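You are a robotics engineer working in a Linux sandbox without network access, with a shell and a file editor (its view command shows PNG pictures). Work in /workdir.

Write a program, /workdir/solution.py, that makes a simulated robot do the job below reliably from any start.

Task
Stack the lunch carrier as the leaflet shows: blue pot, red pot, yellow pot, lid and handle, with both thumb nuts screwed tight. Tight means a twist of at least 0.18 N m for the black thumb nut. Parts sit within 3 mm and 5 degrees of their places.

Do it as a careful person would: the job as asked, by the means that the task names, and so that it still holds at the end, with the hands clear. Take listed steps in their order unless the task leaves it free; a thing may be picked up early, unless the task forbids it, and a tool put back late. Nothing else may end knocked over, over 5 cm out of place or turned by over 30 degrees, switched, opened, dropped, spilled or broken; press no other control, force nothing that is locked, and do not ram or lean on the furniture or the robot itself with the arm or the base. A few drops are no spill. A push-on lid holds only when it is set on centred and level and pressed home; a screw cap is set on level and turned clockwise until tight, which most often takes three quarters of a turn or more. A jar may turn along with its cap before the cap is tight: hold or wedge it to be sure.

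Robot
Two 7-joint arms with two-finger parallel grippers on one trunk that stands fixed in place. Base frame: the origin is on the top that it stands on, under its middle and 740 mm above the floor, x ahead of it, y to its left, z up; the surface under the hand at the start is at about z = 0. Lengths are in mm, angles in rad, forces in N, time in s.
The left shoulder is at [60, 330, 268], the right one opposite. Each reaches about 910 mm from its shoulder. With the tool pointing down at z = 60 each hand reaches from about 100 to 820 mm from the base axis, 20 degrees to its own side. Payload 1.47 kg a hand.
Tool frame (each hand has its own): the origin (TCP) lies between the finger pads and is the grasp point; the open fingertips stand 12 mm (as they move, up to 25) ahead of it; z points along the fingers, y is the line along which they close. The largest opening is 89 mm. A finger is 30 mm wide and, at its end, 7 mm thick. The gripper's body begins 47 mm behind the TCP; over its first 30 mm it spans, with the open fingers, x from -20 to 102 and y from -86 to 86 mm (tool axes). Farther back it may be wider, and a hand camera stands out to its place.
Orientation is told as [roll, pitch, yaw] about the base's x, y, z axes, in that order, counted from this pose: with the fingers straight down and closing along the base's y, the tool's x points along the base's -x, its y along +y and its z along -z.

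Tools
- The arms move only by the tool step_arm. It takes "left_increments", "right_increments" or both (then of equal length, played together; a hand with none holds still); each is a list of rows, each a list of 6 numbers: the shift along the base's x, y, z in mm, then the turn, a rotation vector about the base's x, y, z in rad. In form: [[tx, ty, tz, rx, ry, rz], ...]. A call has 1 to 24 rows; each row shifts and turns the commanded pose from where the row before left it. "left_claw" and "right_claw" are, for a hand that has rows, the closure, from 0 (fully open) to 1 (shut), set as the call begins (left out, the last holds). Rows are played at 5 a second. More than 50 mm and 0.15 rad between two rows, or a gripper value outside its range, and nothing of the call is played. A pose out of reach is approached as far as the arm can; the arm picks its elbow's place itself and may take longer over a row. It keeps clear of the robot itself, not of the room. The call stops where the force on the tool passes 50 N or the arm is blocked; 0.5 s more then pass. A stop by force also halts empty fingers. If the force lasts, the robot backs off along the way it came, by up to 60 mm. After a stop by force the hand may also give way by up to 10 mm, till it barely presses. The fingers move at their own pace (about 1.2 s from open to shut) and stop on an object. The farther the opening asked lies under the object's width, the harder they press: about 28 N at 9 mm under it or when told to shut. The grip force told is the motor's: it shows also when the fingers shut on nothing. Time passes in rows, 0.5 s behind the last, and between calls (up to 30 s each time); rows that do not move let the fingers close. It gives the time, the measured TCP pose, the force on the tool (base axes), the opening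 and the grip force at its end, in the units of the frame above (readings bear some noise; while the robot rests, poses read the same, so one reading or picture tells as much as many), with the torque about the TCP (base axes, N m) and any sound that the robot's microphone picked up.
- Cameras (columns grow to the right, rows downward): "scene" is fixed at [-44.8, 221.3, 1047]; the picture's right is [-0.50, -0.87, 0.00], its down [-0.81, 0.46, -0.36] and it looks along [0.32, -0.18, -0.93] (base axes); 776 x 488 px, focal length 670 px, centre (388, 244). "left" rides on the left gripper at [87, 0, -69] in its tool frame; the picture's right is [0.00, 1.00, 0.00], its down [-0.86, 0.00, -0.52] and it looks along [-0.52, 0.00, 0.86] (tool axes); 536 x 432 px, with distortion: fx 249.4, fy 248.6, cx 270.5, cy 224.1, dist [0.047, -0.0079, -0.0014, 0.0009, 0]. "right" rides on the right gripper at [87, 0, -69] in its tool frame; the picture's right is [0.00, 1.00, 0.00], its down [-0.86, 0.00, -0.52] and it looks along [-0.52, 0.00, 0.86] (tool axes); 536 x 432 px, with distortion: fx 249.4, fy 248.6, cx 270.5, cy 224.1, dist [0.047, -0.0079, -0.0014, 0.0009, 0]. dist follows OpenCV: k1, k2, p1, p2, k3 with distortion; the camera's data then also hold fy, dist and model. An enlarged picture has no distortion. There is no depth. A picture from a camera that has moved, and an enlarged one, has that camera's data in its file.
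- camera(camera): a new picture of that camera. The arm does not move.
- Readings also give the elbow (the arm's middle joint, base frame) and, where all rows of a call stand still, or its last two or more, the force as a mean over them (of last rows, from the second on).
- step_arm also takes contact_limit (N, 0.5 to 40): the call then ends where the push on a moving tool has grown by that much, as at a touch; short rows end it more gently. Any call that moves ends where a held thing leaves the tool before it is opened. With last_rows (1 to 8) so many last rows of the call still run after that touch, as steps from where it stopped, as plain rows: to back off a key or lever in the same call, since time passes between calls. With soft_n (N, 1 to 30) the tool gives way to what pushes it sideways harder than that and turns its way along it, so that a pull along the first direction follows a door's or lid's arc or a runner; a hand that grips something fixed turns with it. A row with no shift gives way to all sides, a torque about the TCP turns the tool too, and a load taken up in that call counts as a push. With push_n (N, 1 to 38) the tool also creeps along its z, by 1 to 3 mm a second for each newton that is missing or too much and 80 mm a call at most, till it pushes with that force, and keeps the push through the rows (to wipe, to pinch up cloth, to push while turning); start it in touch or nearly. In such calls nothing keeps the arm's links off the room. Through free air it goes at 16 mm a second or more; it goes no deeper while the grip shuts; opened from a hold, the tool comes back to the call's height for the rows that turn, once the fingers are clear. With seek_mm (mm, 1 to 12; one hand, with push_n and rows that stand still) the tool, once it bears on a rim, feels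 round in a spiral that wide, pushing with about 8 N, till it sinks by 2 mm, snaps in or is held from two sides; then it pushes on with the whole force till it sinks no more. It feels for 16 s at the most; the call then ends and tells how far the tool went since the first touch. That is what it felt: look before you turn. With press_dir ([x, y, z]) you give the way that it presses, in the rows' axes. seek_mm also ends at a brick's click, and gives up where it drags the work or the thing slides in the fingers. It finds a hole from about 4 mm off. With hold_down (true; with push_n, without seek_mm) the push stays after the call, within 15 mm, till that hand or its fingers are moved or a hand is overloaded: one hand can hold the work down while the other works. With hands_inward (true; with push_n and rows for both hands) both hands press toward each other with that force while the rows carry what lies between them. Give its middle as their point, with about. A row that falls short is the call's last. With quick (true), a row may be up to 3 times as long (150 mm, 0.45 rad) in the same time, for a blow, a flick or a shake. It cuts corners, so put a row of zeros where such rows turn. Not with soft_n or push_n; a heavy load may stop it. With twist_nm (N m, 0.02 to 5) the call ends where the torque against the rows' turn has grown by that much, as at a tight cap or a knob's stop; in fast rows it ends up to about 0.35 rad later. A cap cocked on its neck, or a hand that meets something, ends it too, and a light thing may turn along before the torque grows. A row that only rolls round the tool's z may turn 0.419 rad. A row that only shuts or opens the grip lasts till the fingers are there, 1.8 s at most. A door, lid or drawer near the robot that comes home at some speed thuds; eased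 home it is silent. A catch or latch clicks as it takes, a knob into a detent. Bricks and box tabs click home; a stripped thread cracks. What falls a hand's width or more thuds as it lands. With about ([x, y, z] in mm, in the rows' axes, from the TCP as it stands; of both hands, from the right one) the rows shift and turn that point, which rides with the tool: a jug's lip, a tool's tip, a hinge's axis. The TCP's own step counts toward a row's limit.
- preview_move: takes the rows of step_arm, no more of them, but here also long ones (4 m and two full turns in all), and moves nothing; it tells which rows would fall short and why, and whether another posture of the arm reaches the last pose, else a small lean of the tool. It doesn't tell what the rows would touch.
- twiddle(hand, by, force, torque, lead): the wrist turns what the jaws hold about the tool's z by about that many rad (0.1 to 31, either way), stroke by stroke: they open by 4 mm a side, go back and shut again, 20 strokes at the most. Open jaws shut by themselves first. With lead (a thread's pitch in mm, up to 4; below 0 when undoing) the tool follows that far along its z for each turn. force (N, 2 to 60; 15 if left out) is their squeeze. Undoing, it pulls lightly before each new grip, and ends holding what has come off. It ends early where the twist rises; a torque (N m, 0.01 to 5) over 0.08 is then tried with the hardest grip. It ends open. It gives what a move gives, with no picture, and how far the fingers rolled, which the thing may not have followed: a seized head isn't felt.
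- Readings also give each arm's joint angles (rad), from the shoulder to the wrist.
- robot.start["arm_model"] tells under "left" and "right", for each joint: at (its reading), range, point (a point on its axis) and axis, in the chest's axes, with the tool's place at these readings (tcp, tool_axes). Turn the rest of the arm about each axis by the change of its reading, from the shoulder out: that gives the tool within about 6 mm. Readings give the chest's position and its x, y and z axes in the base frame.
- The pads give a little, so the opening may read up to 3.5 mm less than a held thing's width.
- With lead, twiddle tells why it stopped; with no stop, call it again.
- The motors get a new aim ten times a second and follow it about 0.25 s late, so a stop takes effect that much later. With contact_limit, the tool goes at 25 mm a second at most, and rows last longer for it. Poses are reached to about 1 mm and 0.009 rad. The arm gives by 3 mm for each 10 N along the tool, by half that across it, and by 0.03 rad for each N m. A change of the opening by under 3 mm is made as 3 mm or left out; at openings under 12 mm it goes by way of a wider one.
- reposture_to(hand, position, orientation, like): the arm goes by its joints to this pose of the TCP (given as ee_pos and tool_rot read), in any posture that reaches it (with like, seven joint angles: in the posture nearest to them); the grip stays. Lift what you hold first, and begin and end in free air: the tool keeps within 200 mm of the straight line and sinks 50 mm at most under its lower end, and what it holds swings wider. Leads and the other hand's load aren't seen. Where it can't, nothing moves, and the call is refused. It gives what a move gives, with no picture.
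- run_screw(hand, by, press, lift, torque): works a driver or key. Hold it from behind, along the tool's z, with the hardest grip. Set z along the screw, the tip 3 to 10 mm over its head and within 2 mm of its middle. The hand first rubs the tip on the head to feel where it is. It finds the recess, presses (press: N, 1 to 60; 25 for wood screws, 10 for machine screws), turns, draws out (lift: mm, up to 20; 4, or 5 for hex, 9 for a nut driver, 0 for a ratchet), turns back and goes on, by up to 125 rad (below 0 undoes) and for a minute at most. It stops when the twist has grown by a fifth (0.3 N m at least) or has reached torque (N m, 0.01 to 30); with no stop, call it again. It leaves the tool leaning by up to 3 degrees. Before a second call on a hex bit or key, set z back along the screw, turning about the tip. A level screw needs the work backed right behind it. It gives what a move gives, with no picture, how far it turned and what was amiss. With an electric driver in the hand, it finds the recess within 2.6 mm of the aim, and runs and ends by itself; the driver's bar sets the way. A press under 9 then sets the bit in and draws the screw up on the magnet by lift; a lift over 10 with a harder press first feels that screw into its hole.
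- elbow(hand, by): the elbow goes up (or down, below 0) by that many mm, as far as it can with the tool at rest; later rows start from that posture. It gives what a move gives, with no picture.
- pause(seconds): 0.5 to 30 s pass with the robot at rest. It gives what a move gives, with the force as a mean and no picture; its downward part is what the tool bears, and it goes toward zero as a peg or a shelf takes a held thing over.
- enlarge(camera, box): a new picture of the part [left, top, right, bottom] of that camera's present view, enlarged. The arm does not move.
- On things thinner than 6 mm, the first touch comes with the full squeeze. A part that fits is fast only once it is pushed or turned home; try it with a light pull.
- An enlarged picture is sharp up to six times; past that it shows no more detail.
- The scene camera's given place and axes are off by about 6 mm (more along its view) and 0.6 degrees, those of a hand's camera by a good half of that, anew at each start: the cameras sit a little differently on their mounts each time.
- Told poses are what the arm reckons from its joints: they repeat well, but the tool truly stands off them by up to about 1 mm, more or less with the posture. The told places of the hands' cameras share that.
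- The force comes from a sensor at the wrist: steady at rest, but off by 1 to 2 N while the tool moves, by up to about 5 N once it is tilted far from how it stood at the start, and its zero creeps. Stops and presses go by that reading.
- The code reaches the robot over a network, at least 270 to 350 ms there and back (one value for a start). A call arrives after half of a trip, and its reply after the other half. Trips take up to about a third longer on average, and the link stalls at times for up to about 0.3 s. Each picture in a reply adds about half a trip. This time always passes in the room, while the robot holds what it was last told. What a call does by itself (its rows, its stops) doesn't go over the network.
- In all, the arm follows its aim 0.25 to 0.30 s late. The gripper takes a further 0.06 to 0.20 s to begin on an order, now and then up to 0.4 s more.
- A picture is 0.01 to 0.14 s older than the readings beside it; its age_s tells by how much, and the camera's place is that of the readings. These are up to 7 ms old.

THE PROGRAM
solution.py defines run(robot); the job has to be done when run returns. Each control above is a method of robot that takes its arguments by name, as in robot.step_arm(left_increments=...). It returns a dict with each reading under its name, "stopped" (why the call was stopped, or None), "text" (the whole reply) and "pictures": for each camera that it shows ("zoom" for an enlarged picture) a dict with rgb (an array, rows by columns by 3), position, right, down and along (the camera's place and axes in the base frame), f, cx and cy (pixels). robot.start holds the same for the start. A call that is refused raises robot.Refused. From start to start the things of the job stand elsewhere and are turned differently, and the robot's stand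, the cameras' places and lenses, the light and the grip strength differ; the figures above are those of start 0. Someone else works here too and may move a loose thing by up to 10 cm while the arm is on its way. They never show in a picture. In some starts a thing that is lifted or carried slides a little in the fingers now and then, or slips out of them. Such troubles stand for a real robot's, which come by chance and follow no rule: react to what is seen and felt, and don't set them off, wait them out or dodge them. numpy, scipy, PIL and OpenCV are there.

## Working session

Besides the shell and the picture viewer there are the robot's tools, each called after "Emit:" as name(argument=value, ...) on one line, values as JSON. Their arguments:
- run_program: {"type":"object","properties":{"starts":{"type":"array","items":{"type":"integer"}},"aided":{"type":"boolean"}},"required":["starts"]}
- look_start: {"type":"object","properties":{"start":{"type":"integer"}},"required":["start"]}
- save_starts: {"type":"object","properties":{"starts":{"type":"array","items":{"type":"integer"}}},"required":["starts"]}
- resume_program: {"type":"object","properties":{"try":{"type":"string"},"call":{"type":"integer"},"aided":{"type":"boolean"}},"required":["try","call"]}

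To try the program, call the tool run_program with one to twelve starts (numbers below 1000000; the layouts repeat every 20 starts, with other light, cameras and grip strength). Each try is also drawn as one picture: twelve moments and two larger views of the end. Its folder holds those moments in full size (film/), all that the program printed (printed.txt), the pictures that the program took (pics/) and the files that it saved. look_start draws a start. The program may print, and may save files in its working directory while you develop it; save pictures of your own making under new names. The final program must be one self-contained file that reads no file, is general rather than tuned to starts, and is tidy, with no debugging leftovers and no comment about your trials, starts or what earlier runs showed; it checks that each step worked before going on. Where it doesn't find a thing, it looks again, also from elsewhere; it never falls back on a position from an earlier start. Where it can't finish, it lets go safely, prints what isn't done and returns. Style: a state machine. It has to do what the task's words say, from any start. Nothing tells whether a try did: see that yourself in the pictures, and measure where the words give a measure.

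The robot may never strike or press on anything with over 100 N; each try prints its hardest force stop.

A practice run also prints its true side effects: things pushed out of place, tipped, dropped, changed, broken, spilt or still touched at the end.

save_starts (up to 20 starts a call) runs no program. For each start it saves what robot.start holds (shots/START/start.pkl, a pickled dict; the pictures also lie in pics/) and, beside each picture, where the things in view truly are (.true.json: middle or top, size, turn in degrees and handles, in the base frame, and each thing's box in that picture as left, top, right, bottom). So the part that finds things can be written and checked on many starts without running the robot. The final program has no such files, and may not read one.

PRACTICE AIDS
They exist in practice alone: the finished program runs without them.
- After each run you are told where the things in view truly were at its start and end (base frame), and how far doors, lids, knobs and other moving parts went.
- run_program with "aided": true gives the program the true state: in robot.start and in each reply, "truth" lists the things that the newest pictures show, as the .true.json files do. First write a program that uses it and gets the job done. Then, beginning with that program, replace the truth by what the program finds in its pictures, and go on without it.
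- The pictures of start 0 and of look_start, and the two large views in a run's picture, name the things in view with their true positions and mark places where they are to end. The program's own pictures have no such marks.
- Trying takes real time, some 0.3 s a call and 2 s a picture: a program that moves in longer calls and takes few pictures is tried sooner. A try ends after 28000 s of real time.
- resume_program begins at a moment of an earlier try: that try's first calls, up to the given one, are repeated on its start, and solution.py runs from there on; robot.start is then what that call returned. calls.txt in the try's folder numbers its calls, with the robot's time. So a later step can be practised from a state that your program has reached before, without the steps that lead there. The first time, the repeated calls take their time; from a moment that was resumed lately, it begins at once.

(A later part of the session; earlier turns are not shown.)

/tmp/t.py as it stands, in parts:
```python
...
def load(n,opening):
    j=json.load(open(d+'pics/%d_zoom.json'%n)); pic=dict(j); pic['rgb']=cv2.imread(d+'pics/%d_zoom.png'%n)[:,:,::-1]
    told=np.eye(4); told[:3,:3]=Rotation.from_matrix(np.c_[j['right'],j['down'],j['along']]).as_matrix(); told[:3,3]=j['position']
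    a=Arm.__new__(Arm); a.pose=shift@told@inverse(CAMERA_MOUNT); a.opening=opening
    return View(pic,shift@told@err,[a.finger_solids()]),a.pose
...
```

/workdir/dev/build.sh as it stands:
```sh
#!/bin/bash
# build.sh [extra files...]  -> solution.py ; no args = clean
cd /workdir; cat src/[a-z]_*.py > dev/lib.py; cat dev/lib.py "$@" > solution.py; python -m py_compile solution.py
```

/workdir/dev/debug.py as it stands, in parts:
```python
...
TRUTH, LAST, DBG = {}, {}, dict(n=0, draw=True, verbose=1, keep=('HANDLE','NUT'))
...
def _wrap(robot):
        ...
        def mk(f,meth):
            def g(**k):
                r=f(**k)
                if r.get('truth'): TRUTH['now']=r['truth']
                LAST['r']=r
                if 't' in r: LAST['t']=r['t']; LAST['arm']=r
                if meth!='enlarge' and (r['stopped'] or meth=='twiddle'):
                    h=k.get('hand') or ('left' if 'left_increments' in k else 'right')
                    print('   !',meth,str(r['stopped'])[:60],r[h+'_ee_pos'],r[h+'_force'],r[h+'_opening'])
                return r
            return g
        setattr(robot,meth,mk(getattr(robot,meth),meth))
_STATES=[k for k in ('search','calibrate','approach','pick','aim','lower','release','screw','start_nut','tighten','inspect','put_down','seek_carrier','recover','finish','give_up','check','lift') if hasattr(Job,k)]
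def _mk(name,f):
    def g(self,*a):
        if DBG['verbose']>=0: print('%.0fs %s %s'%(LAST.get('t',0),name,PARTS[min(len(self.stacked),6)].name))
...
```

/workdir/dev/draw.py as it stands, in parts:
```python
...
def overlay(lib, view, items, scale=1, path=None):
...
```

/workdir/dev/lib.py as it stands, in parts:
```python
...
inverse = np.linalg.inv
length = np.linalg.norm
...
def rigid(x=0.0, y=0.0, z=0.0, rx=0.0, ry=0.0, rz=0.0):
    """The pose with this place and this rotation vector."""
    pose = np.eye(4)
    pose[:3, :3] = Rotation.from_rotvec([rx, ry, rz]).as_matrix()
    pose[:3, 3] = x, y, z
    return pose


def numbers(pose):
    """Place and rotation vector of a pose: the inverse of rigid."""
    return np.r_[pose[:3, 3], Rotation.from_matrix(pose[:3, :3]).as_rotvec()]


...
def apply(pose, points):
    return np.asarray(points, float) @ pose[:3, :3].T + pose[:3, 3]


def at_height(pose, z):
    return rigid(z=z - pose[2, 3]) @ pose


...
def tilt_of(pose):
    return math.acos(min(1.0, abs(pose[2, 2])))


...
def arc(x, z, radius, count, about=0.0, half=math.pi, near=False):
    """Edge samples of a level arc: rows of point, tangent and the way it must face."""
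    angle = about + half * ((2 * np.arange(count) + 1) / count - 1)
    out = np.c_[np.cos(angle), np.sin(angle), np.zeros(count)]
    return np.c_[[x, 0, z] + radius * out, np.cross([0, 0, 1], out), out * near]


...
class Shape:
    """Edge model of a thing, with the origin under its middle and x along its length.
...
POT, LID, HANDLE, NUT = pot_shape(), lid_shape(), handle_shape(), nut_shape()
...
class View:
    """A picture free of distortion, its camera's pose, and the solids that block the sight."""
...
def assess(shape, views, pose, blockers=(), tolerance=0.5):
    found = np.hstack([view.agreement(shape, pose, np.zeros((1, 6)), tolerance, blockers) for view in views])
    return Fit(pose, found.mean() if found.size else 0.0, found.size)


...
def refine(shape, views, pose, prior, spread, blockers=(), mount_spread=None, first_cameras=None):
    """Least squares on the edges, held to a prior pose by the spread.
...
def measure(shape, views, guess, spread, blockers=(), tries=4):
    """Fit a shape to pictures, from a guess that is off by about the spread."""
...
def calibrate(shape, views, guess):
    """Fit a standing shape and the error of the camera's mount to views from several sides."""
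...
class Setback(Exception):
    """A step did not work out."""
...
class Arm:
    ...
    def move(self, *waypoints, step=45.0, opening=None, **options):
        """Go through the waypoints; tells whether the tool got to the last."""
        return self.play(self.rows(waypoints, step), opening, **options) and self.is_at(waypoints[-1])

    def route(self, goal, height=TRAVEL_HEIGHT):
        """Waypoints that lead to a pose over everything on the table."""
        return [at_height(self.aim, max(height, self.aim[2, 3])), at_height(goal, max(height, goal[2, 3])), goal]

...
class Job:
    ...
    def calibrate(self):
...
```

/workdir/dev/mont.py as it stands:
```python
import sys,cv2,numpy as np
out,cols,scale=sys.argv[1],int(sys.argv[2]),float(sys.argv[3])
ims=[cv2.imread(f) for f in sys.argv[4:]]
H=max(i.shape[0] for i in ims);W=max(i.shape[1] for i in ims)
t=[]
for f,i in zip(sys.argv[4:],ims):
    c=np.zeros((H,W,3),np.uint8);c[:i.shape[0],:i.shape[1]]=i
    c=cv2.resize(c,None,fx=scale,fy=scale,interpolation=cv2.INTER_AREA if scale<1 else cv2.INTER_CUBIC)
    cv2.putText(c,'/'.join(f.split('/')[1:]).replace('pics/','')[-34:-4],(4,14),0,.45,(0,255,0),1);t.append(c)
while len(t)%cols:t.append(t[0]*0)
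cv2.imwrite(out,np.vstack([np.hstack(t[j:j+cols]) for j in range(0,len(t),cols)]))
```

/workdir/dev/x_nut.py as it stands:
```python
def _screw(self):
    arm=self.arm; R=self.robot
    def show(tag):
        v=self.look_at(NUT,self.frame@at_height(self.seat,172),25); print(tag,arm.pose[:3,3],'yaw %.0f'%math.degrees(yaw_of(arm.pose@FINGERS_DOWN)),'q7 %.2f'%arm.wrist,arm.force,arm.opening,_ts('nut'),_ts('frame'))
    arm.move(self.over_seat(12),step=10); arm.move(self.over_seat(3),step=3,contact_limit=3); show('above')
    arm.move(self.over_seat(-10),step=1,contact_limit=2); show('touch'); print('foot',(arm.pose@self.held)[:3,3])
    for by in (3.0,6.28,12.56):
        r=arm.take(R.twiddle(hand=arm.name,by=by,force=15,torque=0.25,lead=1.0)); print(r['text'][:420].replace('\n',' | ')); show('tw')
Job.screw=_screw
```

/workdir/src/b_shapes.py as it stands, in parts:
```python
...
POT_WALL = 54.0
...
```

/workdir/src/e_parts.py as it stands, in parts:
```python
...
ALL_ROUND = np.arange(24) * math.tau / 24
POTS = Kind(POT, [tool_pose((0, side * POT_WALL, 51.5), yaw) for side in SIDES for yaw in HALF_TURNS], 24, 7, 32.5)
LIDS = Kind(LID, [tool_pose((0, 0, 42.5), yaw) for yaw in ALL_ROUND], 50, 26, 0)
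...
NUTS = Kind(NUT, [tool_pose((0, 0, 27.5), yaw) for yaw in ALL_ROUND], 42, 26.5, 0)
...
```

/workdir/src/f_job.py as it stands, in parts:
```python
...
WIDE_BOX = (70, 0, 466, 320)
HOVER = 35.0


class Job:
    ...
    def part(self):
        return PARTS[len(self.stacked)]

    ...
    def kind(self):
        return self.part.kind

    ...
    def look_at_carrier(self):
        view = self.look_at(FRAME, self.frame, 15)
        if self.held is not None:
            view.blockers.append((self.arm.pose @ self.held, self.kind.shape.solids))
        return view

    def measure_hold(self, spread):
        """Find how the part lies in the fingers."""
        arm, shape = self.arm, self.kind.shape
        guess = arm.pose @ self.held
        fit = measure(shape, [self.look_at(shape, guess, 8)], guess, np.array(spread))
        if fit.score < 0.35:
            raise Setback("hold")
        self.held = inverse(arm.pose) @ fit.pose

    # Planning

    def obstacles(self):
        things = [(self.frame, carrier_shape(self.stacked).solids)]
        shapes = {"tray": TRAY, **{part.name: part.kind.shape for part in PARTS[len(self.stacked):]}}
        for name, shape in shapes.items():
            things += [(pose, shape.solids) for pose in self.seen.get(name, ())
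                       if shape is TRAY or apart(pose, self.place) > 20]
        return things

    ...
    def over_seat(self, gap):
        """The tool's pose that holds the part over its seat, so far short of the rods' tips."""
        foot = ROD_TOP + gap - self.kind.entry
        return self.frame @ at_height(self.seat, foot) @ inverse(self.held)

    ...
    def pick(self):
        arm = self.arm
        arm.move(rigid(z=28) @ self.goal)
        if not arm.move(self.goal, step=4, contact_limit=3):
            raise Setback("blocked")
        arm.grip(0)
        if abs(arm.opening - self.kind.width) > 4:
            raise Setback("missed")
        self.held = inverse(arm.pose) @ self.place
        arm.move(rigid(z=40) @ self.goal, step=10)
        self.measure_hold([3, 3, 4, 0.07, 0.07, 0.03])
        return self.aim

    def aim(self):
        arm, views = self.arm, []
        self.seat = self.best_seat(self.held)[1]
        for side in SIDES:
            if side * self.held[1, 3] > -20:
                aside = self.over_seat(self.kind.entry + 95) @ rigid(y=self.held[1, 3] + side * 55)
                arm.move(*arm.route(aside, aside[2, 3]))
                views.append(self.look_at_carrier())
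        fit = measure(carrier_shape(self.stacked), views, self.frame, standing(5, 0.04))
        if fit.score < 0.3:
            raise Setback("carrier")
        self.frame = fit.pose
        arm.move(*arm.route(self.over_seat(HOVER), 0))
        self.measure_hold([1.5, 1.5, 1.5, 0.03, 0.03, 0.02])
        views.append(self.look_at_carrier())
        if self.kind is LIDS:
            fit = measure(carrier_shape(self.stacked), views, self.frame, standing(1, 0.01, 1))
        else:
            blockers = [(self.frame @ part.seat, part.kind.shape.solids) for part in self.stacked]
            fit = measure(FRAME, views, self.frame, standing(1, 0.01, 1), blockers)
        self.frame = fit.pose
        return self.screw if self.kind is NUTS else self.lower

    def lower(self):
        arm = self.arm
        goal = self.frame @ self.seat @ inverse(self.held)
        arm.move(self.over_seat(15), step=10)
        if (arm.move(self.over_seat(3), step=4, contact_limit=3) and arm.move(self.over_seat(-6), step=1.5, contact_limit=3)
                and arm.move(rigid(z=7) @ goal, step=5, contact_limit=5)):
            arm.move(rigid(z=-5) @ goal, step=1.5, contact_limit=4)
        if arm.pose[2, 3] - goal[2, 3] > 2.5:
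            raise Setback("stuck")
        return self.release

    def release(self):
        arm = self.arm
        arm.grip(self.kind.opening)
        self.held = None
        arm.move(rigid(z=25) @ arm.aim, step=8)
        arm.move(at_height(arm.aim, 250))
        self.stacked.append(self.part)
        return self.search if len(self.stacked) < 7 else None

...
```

Emit:
run_program(starts=[20], aided=true)

```text
start 20: the program crashed; ended at 76 s after 32 calls; force stops 0; side effects: vianda pot blue is still touched; picture: runs/013_start20/film.png
truly, at the start (base frame, mm): lunch carrier frame middle [363.0, 185.0, 88.0], turned -141.0 degrees; blue lunch pot middle [421.0, 484.0, 27.0], turned -82.0 degrees; red lunch pot middle [428.0, -59.0, 27.0], turned -91.0 degrees; yellow lunch pot middle [276.0, 464.0, 27.0], turned -82.0 degrees; white lunch pot lid middle [281.0, -27.0, 21.0], turned -91.0 degrees; carrying handle middle [372.0, -186.0, 41.0], turned -1.0 degrees; black thumb nut middle [185.0, -162.0, 8.0], turned -170.0 degrees; black thumb nut middle [290.0, -126.0, 13.0], turned 79.0 degrees; lunch carrier leaflet middle [635.0, 192.0, 133.0], turned -91.0 degrees; brown parts tray middle [355.0, -87.0, 9.0], turned -91.0 degrees; brown parts tray middle [349.0, 474.0, 7.0], turned -82.0 degrees
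truly, at the end (base frame, mm): lunch carrier frame middle [363.0, 185.0, 88.0], turned -141.0 degrees; blue lunch pot middle [363.0, 185.0, 28.0], turned -142.0 degrees; red lunch pot middle [428.0, -59.0, 27.0], turned -91.0 degrees; yellow lunch pot middle [276.0, 464.0, 27.0], turned -82.0 degrees; white lunch pot lid middle [281.0, -27.0, 21.0], turned -91.0 degrees; carrying handle middle [372.0, -186.0, 41.0], turned -1.0 degrees; black thumb nut middle [185.0, -162.0, 8.0], turned -170.0 degrees; black thumb nut middle [290.0, -126.0, 13.0], turned 79.0 degrees; brown parts tray middle [349.0, 474.0, 7.0], turned -82.0 degrees; lunch carrier leaflet middle [635.0, 192.0, 133.0], turned -91.0 degrees; brown parts tray middle [355.0, -87.0, 9.0], turned -91.0 degrees
0s search blue pot
13s calibrate blue pot
   m1 POT [420.8 479.3   7.7]/97.6/t0.3 sc 0.68 n 250  
   m2 POT [422.7 482.2   6.6]/97.5/t0.4 sc 0.69 n 267  
   m3 POT [420.6 485.5   7.7]/97.6/t0.5 sc 0.72 n 248  
   m4 POT [416.4 484.8   7.2]/97.4/t0.3 sc 0.68 n 263  
30s approach blue pot
   m5 POT [420.6 483.5   5.8]/97.8/t0.1 sc 0.73 n 197  
   true frame [363,185,88]/-141/t0 part [421,484,27]/-82/t0
41s pick blue pot
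   m6 POT [416.5 482.9  40.6]/98.2/t5.0 sc 0.69 n 169  
   slid [-0.4  3.6  4.7 -4.6 -0.  -0.4] held [ -0.1 -50.2  56.1] open 6.5
49s aim blue pot
   m7 carrier [362.2 185.4   0.5]/38.9/t0.1 sc 0.55 n 333  
   m8 POT [362.5 185.4 179.8]/38.7/t0.2 sc 0.68 n 170  
   slid [ 0.1 -0.1  0.4 -0.1  0.1  0.1] held [  0.1 -50.3  56.4] open 6.5
   m9 FRAME [362.4 185.3   0.7]/38.9/t0.1 sc 0.53 n 515 [0.53, 0.54] 
   true frame [363,185,88]/-141/t0 part [363,185,201]/-141/t0
59s lower blue pot
   ! step_arm stopped in row 3 (left hand): the force on the tool changed  [328.4, 228.1, 65.7] [-0.4, 0.0, -2.4] 6.1
Traceback (most recent call last):
  File "solution.py", line 966, in run
    pickle.dump(robot.start,open('start.pkl','wb')); _wrap(robot); _run(robot)
                                                                   ~~~~^^^^^^^
  File "solution.py", line 892, in run
    Job(robot).run()
    ~~~~~~~~~~~~~~^^
  File "solution.py", line 706, in run
    state = state()
  File "solution.py", line 943, in g
    try: return f(self,*a)
                ~^^^^^^^^^
  File "solution.py", line 875, in lower
    raise Setback("stuck")
<run_path>.Setback: stuck
```

```bash
cd /workdir && python - <<'EOF'
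p='dev/debug.py'; s=open(p).read()
s=s.replace("                LAST['r']=r\n","""                LAST['r']=r
                if meth!='enlarge':
                    h=k.get('hand') or ('left' if 'left_increments' in k else 'right')
                    open('log.txt','a').write('%.1f %s %s n%d %s | %s %s F%s T%s op%.1f q7 %.2f %s\\n'%(r['t'],meth,h[0],len(k.get(h+'_increments',())),{a:(round(b,2) if isinstance(b,float) else b) for a,b in k.items() if 'incr' not in a},r[h+'_ee_pos'],r[h+'_tool_rot'],r[h+'_force'],r[h+'_ft_torque'],r[h+'_opening'],r[h+'_joint angles'][6],r['stopped'] or ''))
                    extra=set(r)-LAST.setdefault('keys',set(r))
                    if extra: print('   extra',{e:r[e] for e in extra if e not in('truth','pictures')})
                    open('text.txt','a').write(r['text']+'\\n\\n')
""")
open(p,'w').write(s)
EOF
tail -8 runs/013_start20/calls.txt; ls runs/013_start20/film
```

```text
25 59.3 s enlarge
26 60.4 s enlarge
27 62.6 s step_arm
28 64.0 s step_arm
29 66.1 s step_arm
30 72.0 s step_arm
31 74.0 s step_arm
32 75.5 s step_arm
00_0s.png
01_5s.png
02_13s.png
03_19s.png
04_26s.png
05_39s.png
06_45s.png
07_55s.png
08_60s.png
09_66s.png
10_72s.png
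11_76s.png
```

View /workdir/runs/013_start20/film.png

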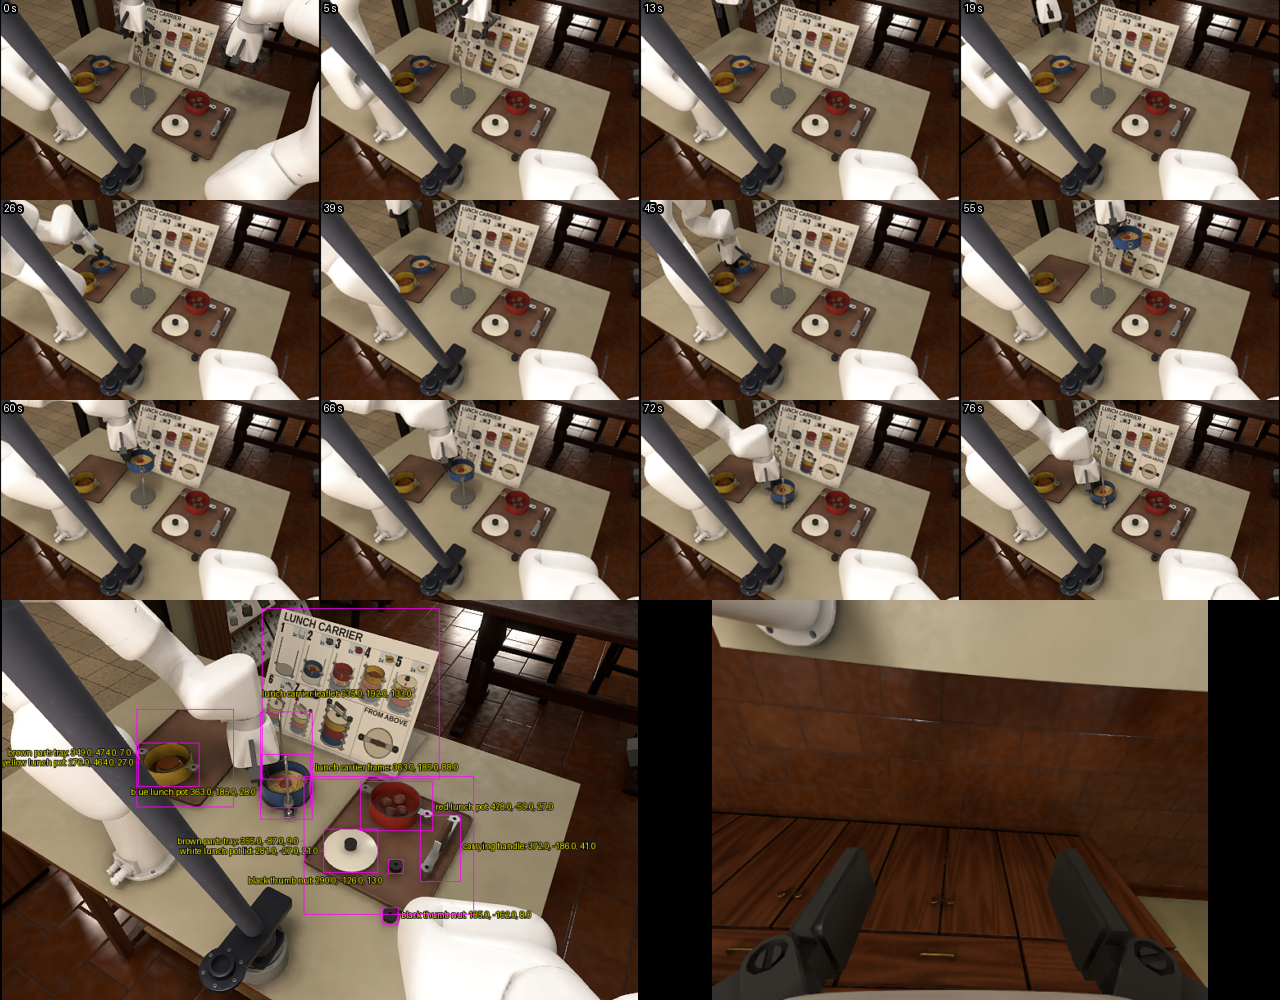

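```bash
cd /workdir && python - <<'EOF'
p='src/f_job.py'; s=open(p).read()
a=s.index("    def lower(self):"); b=s.index("    def release(self):")
s=s[:a]+'''    def thread(self):
        arm = self.arm
        if not (arm.move(self.over_seat(3), step=4, contact_limit=3)
                and arm.move(self.over_seat(-6), step=1.5, contact_limit=3)):
            raise Setback("it met a rod's tip")
        return self.lower

    def lower(self):
        arm = self.arm
        for _ in range(4):
            goal = self.frame @ self.seat @ inverse(self.held)
            arm.move(at_height(goal, arm.pose[2, 3] + 1), step=2)
            if arm.pose[2, 3] < goal[2, 3] + 12 or arm.move(rigid(z=10) @ goal, step=5, contact_limit=5):
                arm.move(rigid(z=-6) @ goal, step=1.5, contact_limit=4)
            self.measure_hold(LOOSE)
            if self.is_seated(arm.pose @ self.held):
                return self.release
        raise Setback("it does not go down")

'''+s[b:]
s=s.replace('''        arm.move(*arm.route(self.over_seat(HOVER), 0))
        self.measure_hold([1.5, 1.5, 1.5, 0.03, 0.03, 0.02])
        views.append(self.look_at_carrier())
''','''        arm.move(*arm.route(self.over_seat(HOVER), 0))
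        self.measure_hold(LOOSE)
        views.append(self.look_at_carrier())
''')
s=s.replace('''        return self.screw if self.kind is NUTS else self.lower
''','''        for _ in range(3):
            arm.move(self.over_seat(12), step=10)
            before = self.held
            self.measure_hold(LOOSE)
            if length(apply(before, self.kind.shape.top[:, :3]) - apply(self.held, self.kind.shape.top[:, :3]), axis=1).max() < 2:
                break
        return self.screw if self.kind is NUTS else self.lower if self.kind is LIDS else self.thread
''')
s=s.replace("self.measure_hold([3, 3, 4, 0.07, 0.07, 0.03])","self.measure_hold(LOOSE)")
s=s.replace("HOVER = 35.0\n","HOVER = 35.0\nLOOSE = np.array([3, 3, 4, 0.07, 0.07, 0.03])\n")
s=s.replace('''    # Planning
''','''    def is_seated(self, pose):
        place = inverse(self.frame @ self.part.seat) @ pose
        return length(place[:2, 3]) < 2.8 and abs(place[2, 3]) < 2.2 and tilt_of(place) < 0.05

    # Planning
''')
open(p,'w').write(s)
p='src/e_parts.py'; s=open(p).read()
s=s.replace("side * POT_WALL, 51.5)","side * POT_WALL, 49.5)")
open(p,'w').write(s)
p='dev/debug.py'; s=open(p).read()
s=s.replace("'aim','lower',","'aim','thread','lower',")
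open(p,'w').write(s)
EOF
dev/build.sh dev/debug.py dev/x_nut.py
```

```text
(no output)
```

Emit:
run_program(starts=[20], aided=true)

```text
start 20: the program ran to its end; ended at 477 s after 183 calls; force stops 0; side effects: none; picture: runs/014_start20/film.png
truly, at the start (base frame, mm): lunch carrier frame middle [363.0, 185.0, 88.0], turned -141.0 degrees; blue lunch pot middle [421.0, 484.0, 27.0], turned -82.0 degrees; red lunch pot middle [428.0, -59.0, 27.0], turned -91.0 degrees; yellow lunch pot middle [276.0, 464.0, 27.0], turned -82.0 degrees; white lunch pot lid middle [281.0, -27.0, 21.0], turned -91.0 degrees; carrying handle middle [372.0, -186.0, 41.0], turned -1.0 degrees; black thumb nut middle [185.0, -162.0, 8.0], turned -170.0 degrees; black thumb nut middle [290.0, -126.0, 13.0], turned 79.0 degrees; lunch carrier leaflet middle [635.0, 192.0, 133.0], turned -91.0 degrees; brown parts tray middle [355.0, -87.0, 9.0], turned -91.0 degrees; brown parts tray middle [349.0, 474.0, 7.0], turned -82.0 degrees
truly, at the end (base frame, mm): lunch carrier frame middle [364.0, 186.0, 88.0], turned -141.0 degrees; blue lunch pot middle [363.0, 185.0, 28.0], turned -141.0 degrees; red lunch pot middle [364.0, 187.0, 68.0], turned -141.0 degrees; yellow lunch pot middle [364.0, 185.0, 108.0], turned -141.0 degrees; white lunch pot lid middle [364.0, 184.0, 140.0], turned -98.0 degrees; carrying handle middle [363.0, 186.0, 162.0], turned 38.0 degrees; black thumb nut middle [185.0, -162.0, 8.0], turned -170.0 degrees; black thumb nut middle [421.0, 232.0, 172.0], turned 100.0 degrees; lunch carrier leaflet middle [635.0, 192.0, 133.0], turned -91.0 degrees; brown parts tray middle [349.0, 474.0, 7.0], turned -82.0 degrees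; brown parts tray middle [355.0, -87.0, 9.0], turned -91.0 degrees
tool changed [421.3, 231.7, 203.1] [-0.6, 0.1, 0.1] 26.9
touch [421.3 231.7 203.1] yaw -141 q7 0.38 [-0.6  0.1  0.1] 26.9 [185,-162,8]/-170/t0 [422,232,184]/-67/t1 [363,185,88]/-141/t0
foot [419.6 230.4 174.8]
   extra {'strokes': 3, 'fingers rolled': 3.002, 'right_mean force': [0.01, -0.42, -0.33], 'left_mean force': [-0.05, 0.21, -0.12]}
   ! twiddle None [421.1, 231.7, 202.6] [-0.1, 0.2, -0.1] 40.5
t: 393.1 | left_ee_pos: [300.3, 479.7, 340.2] | left_tool_rot: [-0.005, 0.003, 1.499] | left_force: [-0.1, 0.1, -0.1] | left_mean force: [-0.05, 0.21, -0.12] | left_ft_torque: [-0.03, 0.0, 0.0] | left_opening: 24.1 | left_grip_force: 0.1 | left_joint angles: [0.112, -0.766, -0.435, 2.288, -0.291, 1.567, -1.854] | left_elbow: [-104.9, 371.1, 512.0] | right_ee_pos: [421.1, 231.7, 202.6] | right_tool_rot: [-0.025, 0.005, 2.911] | right_force: 
tw [421.1 231.7 202.6] yaw 167 q7 1.24 [-0.1  0.2 -0.1] 40.5 [185,-162,8]/-170/t0 [420,232,175]/101/t0 [363,185,88]/-141/t0
   extra {'strokes': 4, 'fingers rolled': 6.283, 'right_mean force': [-0.06, 0.36, 0.01], 'left_mean force': [-0.12, 0.14, -0.34]}
   ! twiddle None [419.7, 231.6, 201.2] [-0.1, 0.1, 0.0] 39.1
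t: 423.7 | left_ee_pos: [300.3, 479.7, 340.2] | left_tool_rot: [-0.005, 0.003, 1.499] | left_force: [-0.1, 0.0, -0.5] | left_mean force: [-0.12, 0.14, -0.34] | left_ft_torque: [-0.03, 0.0, 0.0] | left_opening: 24.1 | left_grip_force: 0.1 | left_joint angles: [0.112, -0.766, -0.435, 2.288, -0.291, 1.567, -1.854] | left_elbow: [-104.9, 371.1, 512.0] | right_ee_pos: [419.7, 231.6, 201.2] | right_tool_rot: [-0.035, 0.007, 2.916] | right_force: 
tw [419.7 231.6 201.2] yaw 167 q7 1.24 [-0.1  0.1  0. ] 39.1 [185,-162,8]/-170/t0 [420,232,174]/100/t0 [363,185,88]/-141/t0
   extra {'strokes': 6, 'fingers rolled': 12.566, 'right_mean force': [-0.38, -0.18, 0.29], 'left_mean force': [-0.13, 0.11, -0.28]}
   ! twiddle None [420.7, 231.6, 198.3] [-0.3, 0.2, 0.2] 39.1
t: 475.9 | left_ee_pos: [300.3, 479.6, 340.2] | left_tool_rot: [-0.005, 0.003, 1.499] | left_force: [-0.1, 0.2, -0.3] | left_mean force: [-0.13, 0.11, -0.28] | left_ft_torque: [-0.05, -0.01, -0.01] | left_opening: 24.1 | left_grip_force: 0.0 | left_joint angles: [0.112, -0.766, -0.435, 2.288, -0.291, 1.567, -1.854] | left_elbow: [-104.9, 371.1, 512.0] | right_ee_pos: [420.7, 231.6, 198.3] | right_tool_rot: [-0.051, 0.007, 2.92] | right_forc
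tw [420.7 231.6 198.3] yaw 167 q7 1.24 [-0.3  0.2  0.2] 39.1 [185,-162,8]/-170/t0 [421,232,172]/100/t0 [364,186,88]/-141/t0
```

```bash
cd /workdir && grep -E "slid|lower|HANDLE|NUT|true|above" runs/014_start20/printed.txt | tail -34 | cut -c1-150; tail -12 runs/014_start20/log.txt | cut -c1-220; grep -A14 "right_force" runs/014_start20/text.txt | tail -17 | cut -c1-300; cd runs/014_start20; python ../../dev/mont.py /tmp/m.png 3 0.9 $(ls m*NUT.jpg | tail -1) $(ls pics/*zoom.png | tail -5)
```

```text
   slid [ 0.1  0.4 -0.3  0.1 -0.1  0. ] held [ 0.4 50.4 54.3] open 6.8
   slid [-0.2 -0.4  0.3 -0.  -0.1  0. ] held [ 0.2 50.  54.7] open 6.8
   true frame [363,185,88]/-141/t0 part [362,184,179]/-141/t1
204s lower yellow pot
   slid [ 0.1  0.3 -0.3 -0.2 -0.  -0.1] held [ 0.3 50.3 54.3] open 6.8
   true frame [363,185,88]/-141/t0 part [281,-27,21]/-91/t0
   slid [-0.1 -1.   0.2  0.1 -0.1  0. ] held [-1.  -0.2 42.5] open 25.8
   slid [ 0.2  0.  -0.6 -0.1 -0.  -0. ] held [-0.8 -0.2 41.9] open 25.8
   slid [0.1 0.1 0.4 0.  0.2 0. ] held [-0.7 -0.2 42.3] open 25.8
   true frame [363,185,88]/-141/t0 part [363,183,204]/-97/t1
258s lower lid
   slid [-0.3  0.1 -0.1  0.2 -0.7  0. ] held [-1.  -0.1 42.2] open 25.8
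   m37 HANDLE [ 371.8 -185.9    4.8]/-1.4/t0.2 sc 0.57 n 208  [372,-186,41]/-1/t0
   true frame [363,185,88]/-141/t0 part [372,-186,41]/-1/t0
   m38 HANDLE [ 371.8 -184.2   39.8]/-1.3/t2.1 sc 0.64 n 168  [373,-185,76]/-2/t3
   slid [-0.3 -1.7  5.6  2.   0.   0. ] held [ 0.3 -2.2 62. ] open 17.3
   m40 HANDLE [361.4 183.3 211.6]/38.6/t0.7 sc 0.61 n 168  [363,183,249]/39/t1
   slid [ 0.  -1.  -0.1  0.2 -0.1  0.3] held [ 0.4 -3.2 61.9] open 17.3
   m42 HANDLE [362.  184.3 190.1]/38.6/t0.4 sc 0.60 n 168  [362,184,227]/39/t1
   slid [ 0.4  0.4 -0.8  0.   0.2 -0. ] held [ 0.7 -2.8 61.1] open 17.3
   true frame [363,185,88]/-141/t0 part [362,184,227]/39/t1
316s lower handle
   m43 HANDLE [362.2 184.8 125.2]/38.7/t0.5 sc 0.54 n 169  [362,186,162]/39/t0
   slid [ 0.   0.9  1.1 -0.6  0.  -0.1] held [ 0.8 -1.9 62.2] open 17.3
   m44 NUT [ 289.6 -126.     5.2]/-0.0/t0.0 sc 0.61 n 98  [185,-162,8]/-170/t0 [290,-126,13]/79/t0
   true frame [363,185,88]/-141/t0 part [185,-162,8]/-170/t0 [290,-126,13]/79/t0
   m45 NUT [ 291.9 -125.8   43.9]/0.0/t1.4 sc 0.58 n 92  [185,-162,8]/-170/t0 [290,-126,53]/79/t0
   slid [-2.3  0.6  1.5  0.3 -1.4 -0. ] held [-2.1 -0.1 28.2] open 27.5
   m47 NUT [418.2 230.5 208.9]/-139.9/t0.6 sc 0.52 n 86  [185,-162,8]/-170/t0 [421,232,218]/-65/t1
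   slid [-0.3 -0.1 -0.1 -0.4  0.6 -0. ] held [-2.5 -0.2 28.1] open 26.9
   m49 NUT [420.  230.  187.5]/-141.2/t0.9 sc 0.49 n 85  [185,-162,8]/-170/t0 [422,232,197]/-67/t1
   slid [-0.3  0.3  0.1 -0.5 -0.7 -0. ] held [-2.8  0.  28.2] open 26.9
   true frame [363,185,88]/-141/t0 part [185,-162,8]/-170/t0 [422,232,197]/-67/t1
above [421.7 231.6 206.5] yaw -141 q7 0.38 [-0.1  0.3 -0.3] 26.9 [185,-162,8]/-170/t0 [422,232,188]/-67/t2 [363,185,88]/-141/t0
348.5 step_arm r n5 {} | [289.8, -125.8, 72.1] [0.003, 0.0, 0.0] F[-0.2, 0.4, -0.6] T[-0.05, -0.05, 0.02] op27.5 q7 -2.47 
355.9 step_arm r n24 {} | [454.4, 188.8, 300.6] [0.005, 0.024, -2.461] F[-0.3, 0.3, -0.3] T[-0.05, -0.06, 0.02] op27.5 q7 0.31 
357.0 step_arm r n1 {} | [454.4, 188.8, 300.1] [0.005, 0.023, -2.461] F[-0.2, 0.5, -0.3] T[-0.07, -0.04, 0.01] op27.5 q7 0.31 
359.1 step_arm r n5 {} | [415.4, 235.8, 299.6] [0.005, 0.024, -2.461] F[0.0, 0.4, -0.4] T[-0.05, -0.02, 0.02] op27.5 q7 0.36 
364.9 step_arm r n4 {} | [419.7, 231.8, 237.0] [0.011, 0.016, -2.442] F[-0.1, 0.3, -0.4] T[-0.04, -0.02, 0.02] op26.9 q7 0.36 
369.2 step_arm r n3 {} | [421.8, 231.6, 215.8] [0.002, 0.014, -2.464] F[-0.3, 0.3, -0.4] T[-0.05, -0.06, 0.01] op26.9 q7 0.38 
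371.4 step_arm r n1 {} | [421.7, 231.4, 215.9] [-0.005, 0.023, -2.463] F[0.0, 0.5, -0.3] T[-0.07, -0.02, 0.02] op26.9 q7 0.37 
373.0 step_arm r n3 {'contact_limit': 3} | [421.7, 231.6, 206.5] [-0.005, 0.023, -2.463] F[-0.1, 0.3, -0.3] T[-0.04, -0.03, 0.02] op26.9 q7 0.38 
375.8 step_arm r n13 {'contact_limit': 2} | [421.3, 231.7, 203.1] [-0.005, 0.023, -2.463] F[-0.6, 0.1, 0.1] T[-0.05, -0.03, 0.03] op26.9 q7 0.38 stopped in row 7 (right hand): the force on the tool changed by as much as 
393.1 twiddle r n0 {'hand': 'right', 'by': 3.0, 'force': 15, 'torque': 0.25, 'lead': 1.0} | [421.1, 231.7, 202.6] [-0.025, 0.005, 2.911] F[-0.1, 0.2, -0.1] T[-0.02, -0.03, 0.03] op40.5 q7 1.24 
423.7 twiddle r n0 {'hand': 'right', 'by': 6.28, 'force': 15, 'torque': 0.25, 'lead': 1.0} | [419.7, 231.6, 201.2] [-0.035, 0.007, 2.916] F[-0.1, 0.1, 0.0] T[-0.01, -0.02, 0.03] op39.1 q7 1.24 
475.9 twiddle r n0 {'hand': 'right', 'by': 12.56, 'force': 15, 'torque': 0.25, 'lead': 1.0} | [420.7, 231.6, 198.3] [-0.051, 0.007, 2.92] F[-0.3, 0.2, 0.2] T[-0.03, -0.06, 0.02] op39.1 q7 1.24 

t: 475.9
left_ee_pos: [300.3, 479.6, 340.2]
left_tool_rot: [-0.005, 0.003, 1.499]
--
right_force: [-0.3, 0.2, 0.2]
right_mean force: [-0.38, -0.18, 0.29]
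right_ft_torque: [-0.03, -0.06, 0.02]
right_opening: 39.1
right_grip_force: 0.1
right_joint angles: [0.944, 0.7, 0.086, 1.145, -0.047, 1.248, 1.241]
right_elbow: [191.1, -142.2, 457.9]
chest position: [-0.0, 0.0, 268.2]
chest axes: [[1.0, 0.0, 0.0], [0.0, 1.0, 0.0], [0.0, 0.0, 1.0]]
fingers rolled: 12.566
strokes: 6
```

View /tmp/m.png

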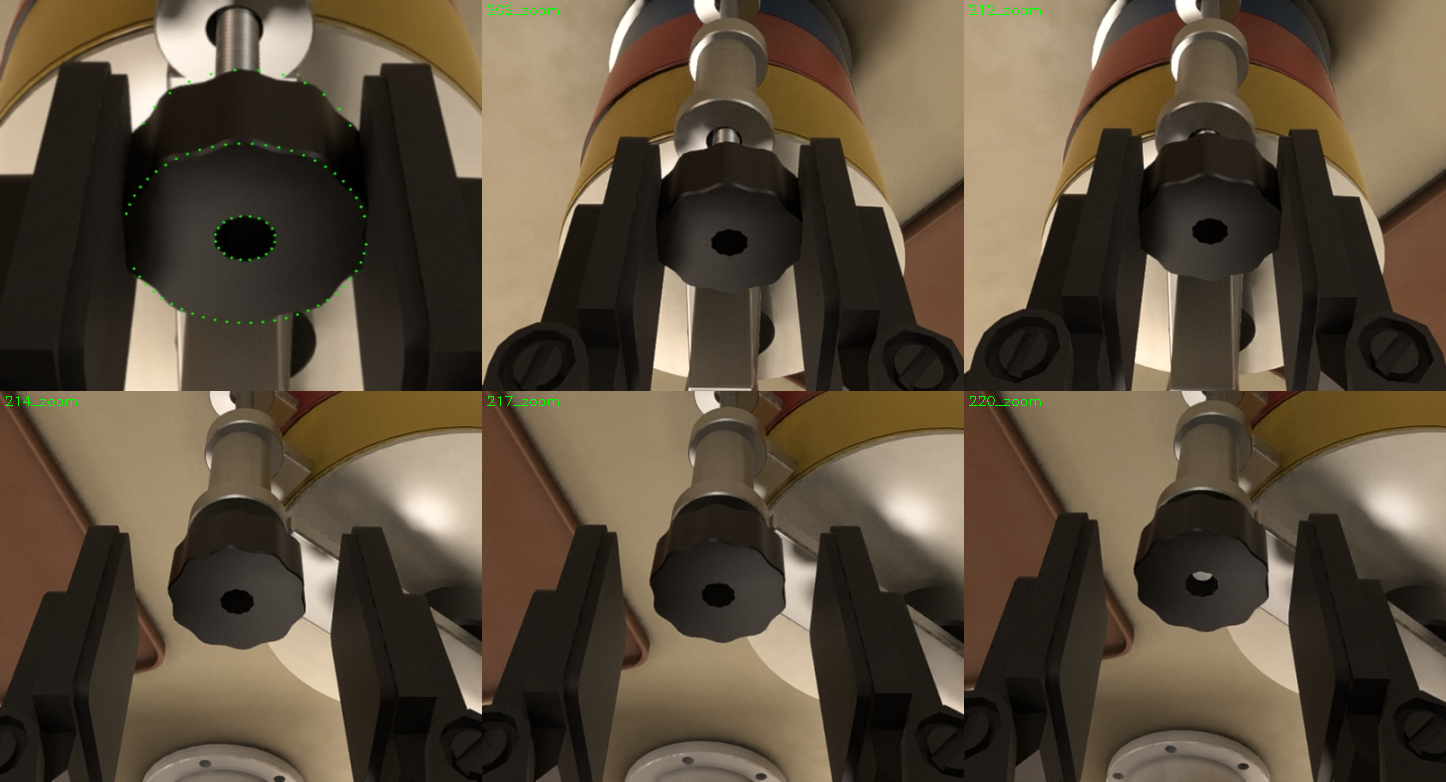

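```bash
cd /workdir && awk '$1>283 && $1<300' runs/014_start20/log.txt | cut -c1-200; grep -E "^[0-9]+s" runs/014_start20/printed.txt | tr '\n' ';' | cut -c1-900; echo; grep -n "" runs/014_start20/calls.txt | sed -n '165,180p' | cut -d: -f2 | tr '\n' ';'
cat > /tmp/t5.py <<'EOF'
import sys,glob,pickle,json; sys.path.insert(0,'dev')
import lib; from lib import *; from draw import overlay
np.set_printoptions(precision=2,suppress=True,linewidth=200)
R=pickle.load(open('runs/008_start0/views.pkl','rb'))
H=[r for r in R if 'nut' in r['name']]
ims=[(255*(r['pic']['rgb'][:,:,::-1]/255.)**.55).astype(np.uint8)[67:367,118:418] for r in H]
ims=[cv2.resize(i,None,fx=1.3,fy=1.3) for i in ims]
cv2.imwrite('/tmp/m.png',np.vstack([np.hstack(ims[:4]),np.hstack(ims[3:7])]))
EOF
python /tmp/t5.py
```

```text
283.1 step_arm r n24 {'right_claw': 0.53} | [370.3, -186.0, 300.9] [0.002, -0.002, 3.112] F[-0.2, 0.5, -0.2] T[-0.07, -0.03, 0.02] op41.5 q7 0.51 
284.9 step_arm r n5 {'right_claw': 0.53} | [370.1, -186.6, 111.0] [0.002, -0.003, 3.115] F[0.0, 0.3, -0.2] T[-0.05, -0.02, 0.02] op41.5 q7 0.49 
287.3 step_arm r n1 {} | [371.1, -185.8, 88.9] [0.002, -0.003, 3.113] F[-0.2, 0.2, 0.0] T[-0.04, -0.02, 0.01] op41.5 q7 0.48 
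289.6 step_arm r n7 {'contact_limit': 3} | [371.2, -185.8, 61.1] [0.002, -0.002, 3.113] F[0.0, 0.3, -0.1] T[-0.05, -0.01, 0.02] op41.5 q7 0.48 
291.4 step_arm r n1 {'right_claw': 1.0} | [371.3, -186.3, 61.2] [0.002, -0.002, 3.113] F[-0.3, 0.2, 1.4] T[-0.06, -0.22, 0.01] op20.1 q7 0.48 
293.1 step_arm r n4 {} | [371.4, -186.3, 101.8] [0.002, 0.0, 3.114] F[-0.2, 0.4, -1.6] T[-0.06, -0.03, 0.01] op17.3 q7 0.48 
298.4 step_arm r n15 {} | [395.9, 142.0, 336.0] [0.031, -0.002, -2.464] F[-0.3, 0.3, -1.8] T[-0.05, -0.05, 0.02] op17.3 q7 0.34 
0s search blue pot;13s calibrate blue pot;29s approach blue pot;40s pick blue pot;48s aim blue pot;60s thread blue pot;65s lower blue pot;76s release blue pot;81s search red pot;88s calibrate red pot;105s approach red pot;114s pick red pot;122s aim red pot;135s thread red pot;140s lower red pot;148s release red pot;154s search yellow pot;163s approach yellow pot;177s pick yellow pot;185s aim yellow pot;198s thread yellow pot;204s lower yellow pot;210s release yellow pot;216s search lid;225s approach lid;232s pick lid;239s aim lid;258s lower lid;266s release lid;271s search handle;274s approach handle;285s pick handle;293s aim handle;311s thread handle;316s lower handle;322s release handle;329s search nut;334s approach nut;341s pick nut;348s aim nut;

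165 357.4 s enlarge;166 359.1 s step_arm;167 359.5 s enlarge;168 364.9 s step_arm;169 365.3 s enlarge;170 366.2 s enlarge;171 369.2 s step_arm;172 369.6 s enlarge;173 371.4 s step_arm;174 373.0 s step_arm;175 373.3 s enlarge;176 375.8 s step_arm;177 376.2 s enlarge;178 393.1 s twiddle;179 393.5 s enlarge;180 423.7 s twiddle;
```

View /tmp/m.png

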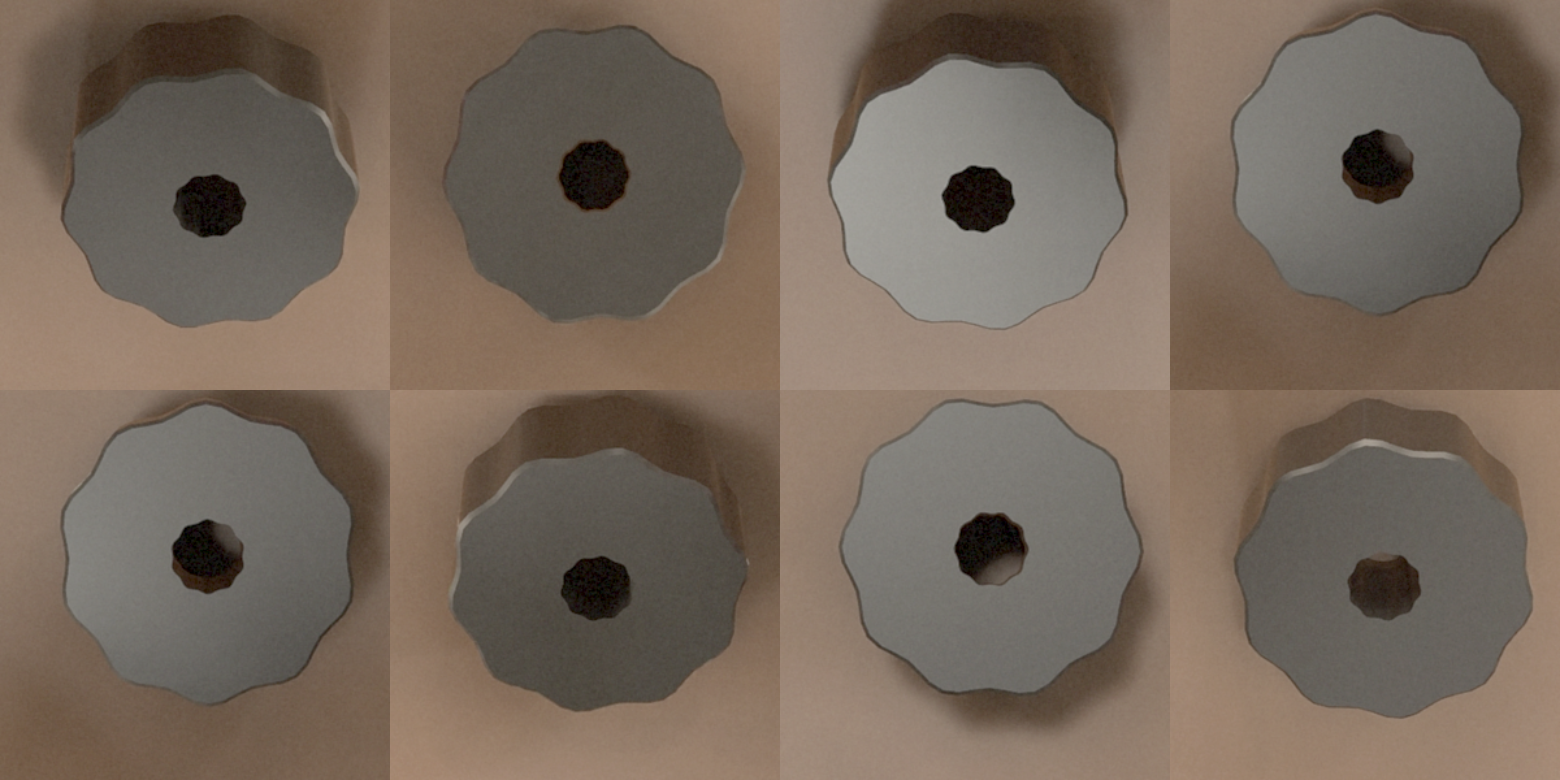

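```bash
cd /workdir && cat > /tmp/t5.py <<'EOF'
import sys,glob,pickle,json; sys.path.insert(0,'dev')
import lib; from lib import *; from draw import overlay
np.set_printoptions(precision=2,suppress=True,linewidth=200)
R=pickle.load(open('runs/008_start0/views.pkl','rb'))
def cam(j):
    told=np.eye(4); told[:3,:3]=Rotation.from_matrix(np.c_[j['right'],j['down'],j['along']]).as_matrix(); told[:3,3]=j['position']; return told
H=[r for r in R if 'handle' in r['name']]; _,err=calibrate(HANDLE,[View(r['pic'],cam(r['pic'])) for r in H],rigid(372,-186,5,rz=np.radians(-1.4)))
V=[View(r['pic'],cam(r['pic'])@err) for r in R if 'nut' in r['name']]
def lobed(z,a,b,count,near=False):
    angle=np.arange(count)*math.tau/count; out=np.c_[np.cos(angle),np.sin(angle),np.zeros(count)]; along=np.cross([0,0,1],out)
    r=a+b*np.cos(10*angle); t=along*r[:,None]-10*b*np.sin(10*angle)[:,None]*out
    return np.c_[r[:,None]*out+[0,0,z],t/length(t,axis=1,keepdims=True),out*near]
def mk(p): return Shape([lobed(p['z'],p['a'],p['b'],80),arc(0,15,p['h'],20)],[lobed(p['z0'],p['a0'],p['b'],60,True)],[],[(0,0,12.4,p['z0'],14.5)])
p=dict(z=14.8,a=13.3,b=.45,h=3.3,z0=2.,a0=13.5)
g=rigid(290.6,-125.2,5.4); sp=np.array([1.5,1.5,1,.003,.003,.2]); f=measure(mk(p),V,g,sp,tries=6); print(f.score,numbers(f.pose)); g=f.pose
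def obj(p,show=False):
    S=mk(p); tot=[]
    for v in V:
        s=np.array([.3,.3,.1,.003,.003,.02]); q,_=refine(S,[v],g,g,s); tot.append(assess(S,[v],q,tolerance=.1).score)
    if show: print(np.array(tot))
    return sum(tot)
best=obj(p,1)
for step in (.4,.15,.08,.04):
    for k in p:
        if k=='z': continue
        for s in (1,-1):
            while True:
                q=dict(p); q[k]+=s*step; o=obj(q)
                if o>best+1e-3: p,best=q,o
                else: break
print({k:round(v,2) for k,v in p.items()},best); obj(p,1); S=mk(p); ims=[]
for v in V: print((measure(S,[v],g,np.array([3,3,4,.07,.07,.2])).pose-g)[:3,3],end=' ')
print()
for fn in sorted(glob.glob('runs/014_start20/m*NUT.pkl')):
    D=pickle.load(open(fn,'rb')); W=[View(v['pic'],v['cam'],v['block']) for v in D['views']]
    for sp in ([3,3,4,.07,.07,.2],[3,3,4,.01,.01,.2]):
        f=measure(S,W,D['guess'],np.array(sp)); print(fn[-12:],'%.2f'%f.score,apply(f.pose,[0,0,7.5]),'tilt %.1f'%np.degrees(tilt_of(f.pose)),[t['centre'] for t in D['truth'] if 'nut' in t['name']][-1])
    W[0].rgb=255*(D['views'][0]['pic']['rgb']/255.)**.55; ims.append(overlay(lib,W[0],[(S,f.pose)]))
cv2.imwrite('/tmp/m.png',np.hstack(ims[1:4]))
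EOF
python /tmp/t5.py
```

```text
0.6922686 [ 290.37 -125.21    6.15   -0.     -0.01    0.13]
[0.38 0.47 0.48 0.53 0.42 0.58 0.41]
{'z': 14.8, 'a': 13.45, 'b': 0.45, 'h': 3.26, 'z0': 3.6, 'a0': 13.5} 3.678145
[0.54 0.64 0.47 0.46 0.44 0.49 0.63]
[ 0.51 -0.2  -0.25] [ 1.94  0.15 -0.46] [-0.22  0.16 -2.23] [-0.35 -0.52 -4.6 ] [-0.25  0.21 -0.13] [-0.05 -0.25 -4.6 ] [-0.14 -0.07  0.11] 
m044_NUT.pkl 0.72 [ 288.94 -125.98   13.63] tilt 0.3 [290.0, -126.0, 13.0]
m044_NUT.pkl 0.72 [ 288.98 -125.96   13.59] tilt 0.2 [290.0, -126.0, 13.0]
m045_NUT.pkl 0.68 [ 289.65 -125.69   53.18] tilt 0.2 [290.0, -126.0, 53.0]
m045_NUT.pkl 0.68 [ 289.65 -125.69   53.17] tilt 0.1 [290.0, -126.0, 53.0]
m047_NUT.pkl 0.63 [419.9  232.1  218.55] tilt 2.6 [421.0, 232.0, 218.0]
m047_NUT.pkl 0.63 [419.57 231.85 218.13] tilt 0.6 [421.0, 232.0, 218.0]
m049_NUT.pkl 0.60 [421.81 231.7  197.16] tilt 2.9 [422.0, 232.0, 197.0]
m049_NUT.pkl 0.60 [421.51 231.46 196.77] tilt 0.4 [422.0, 232.0, 197.0]
```

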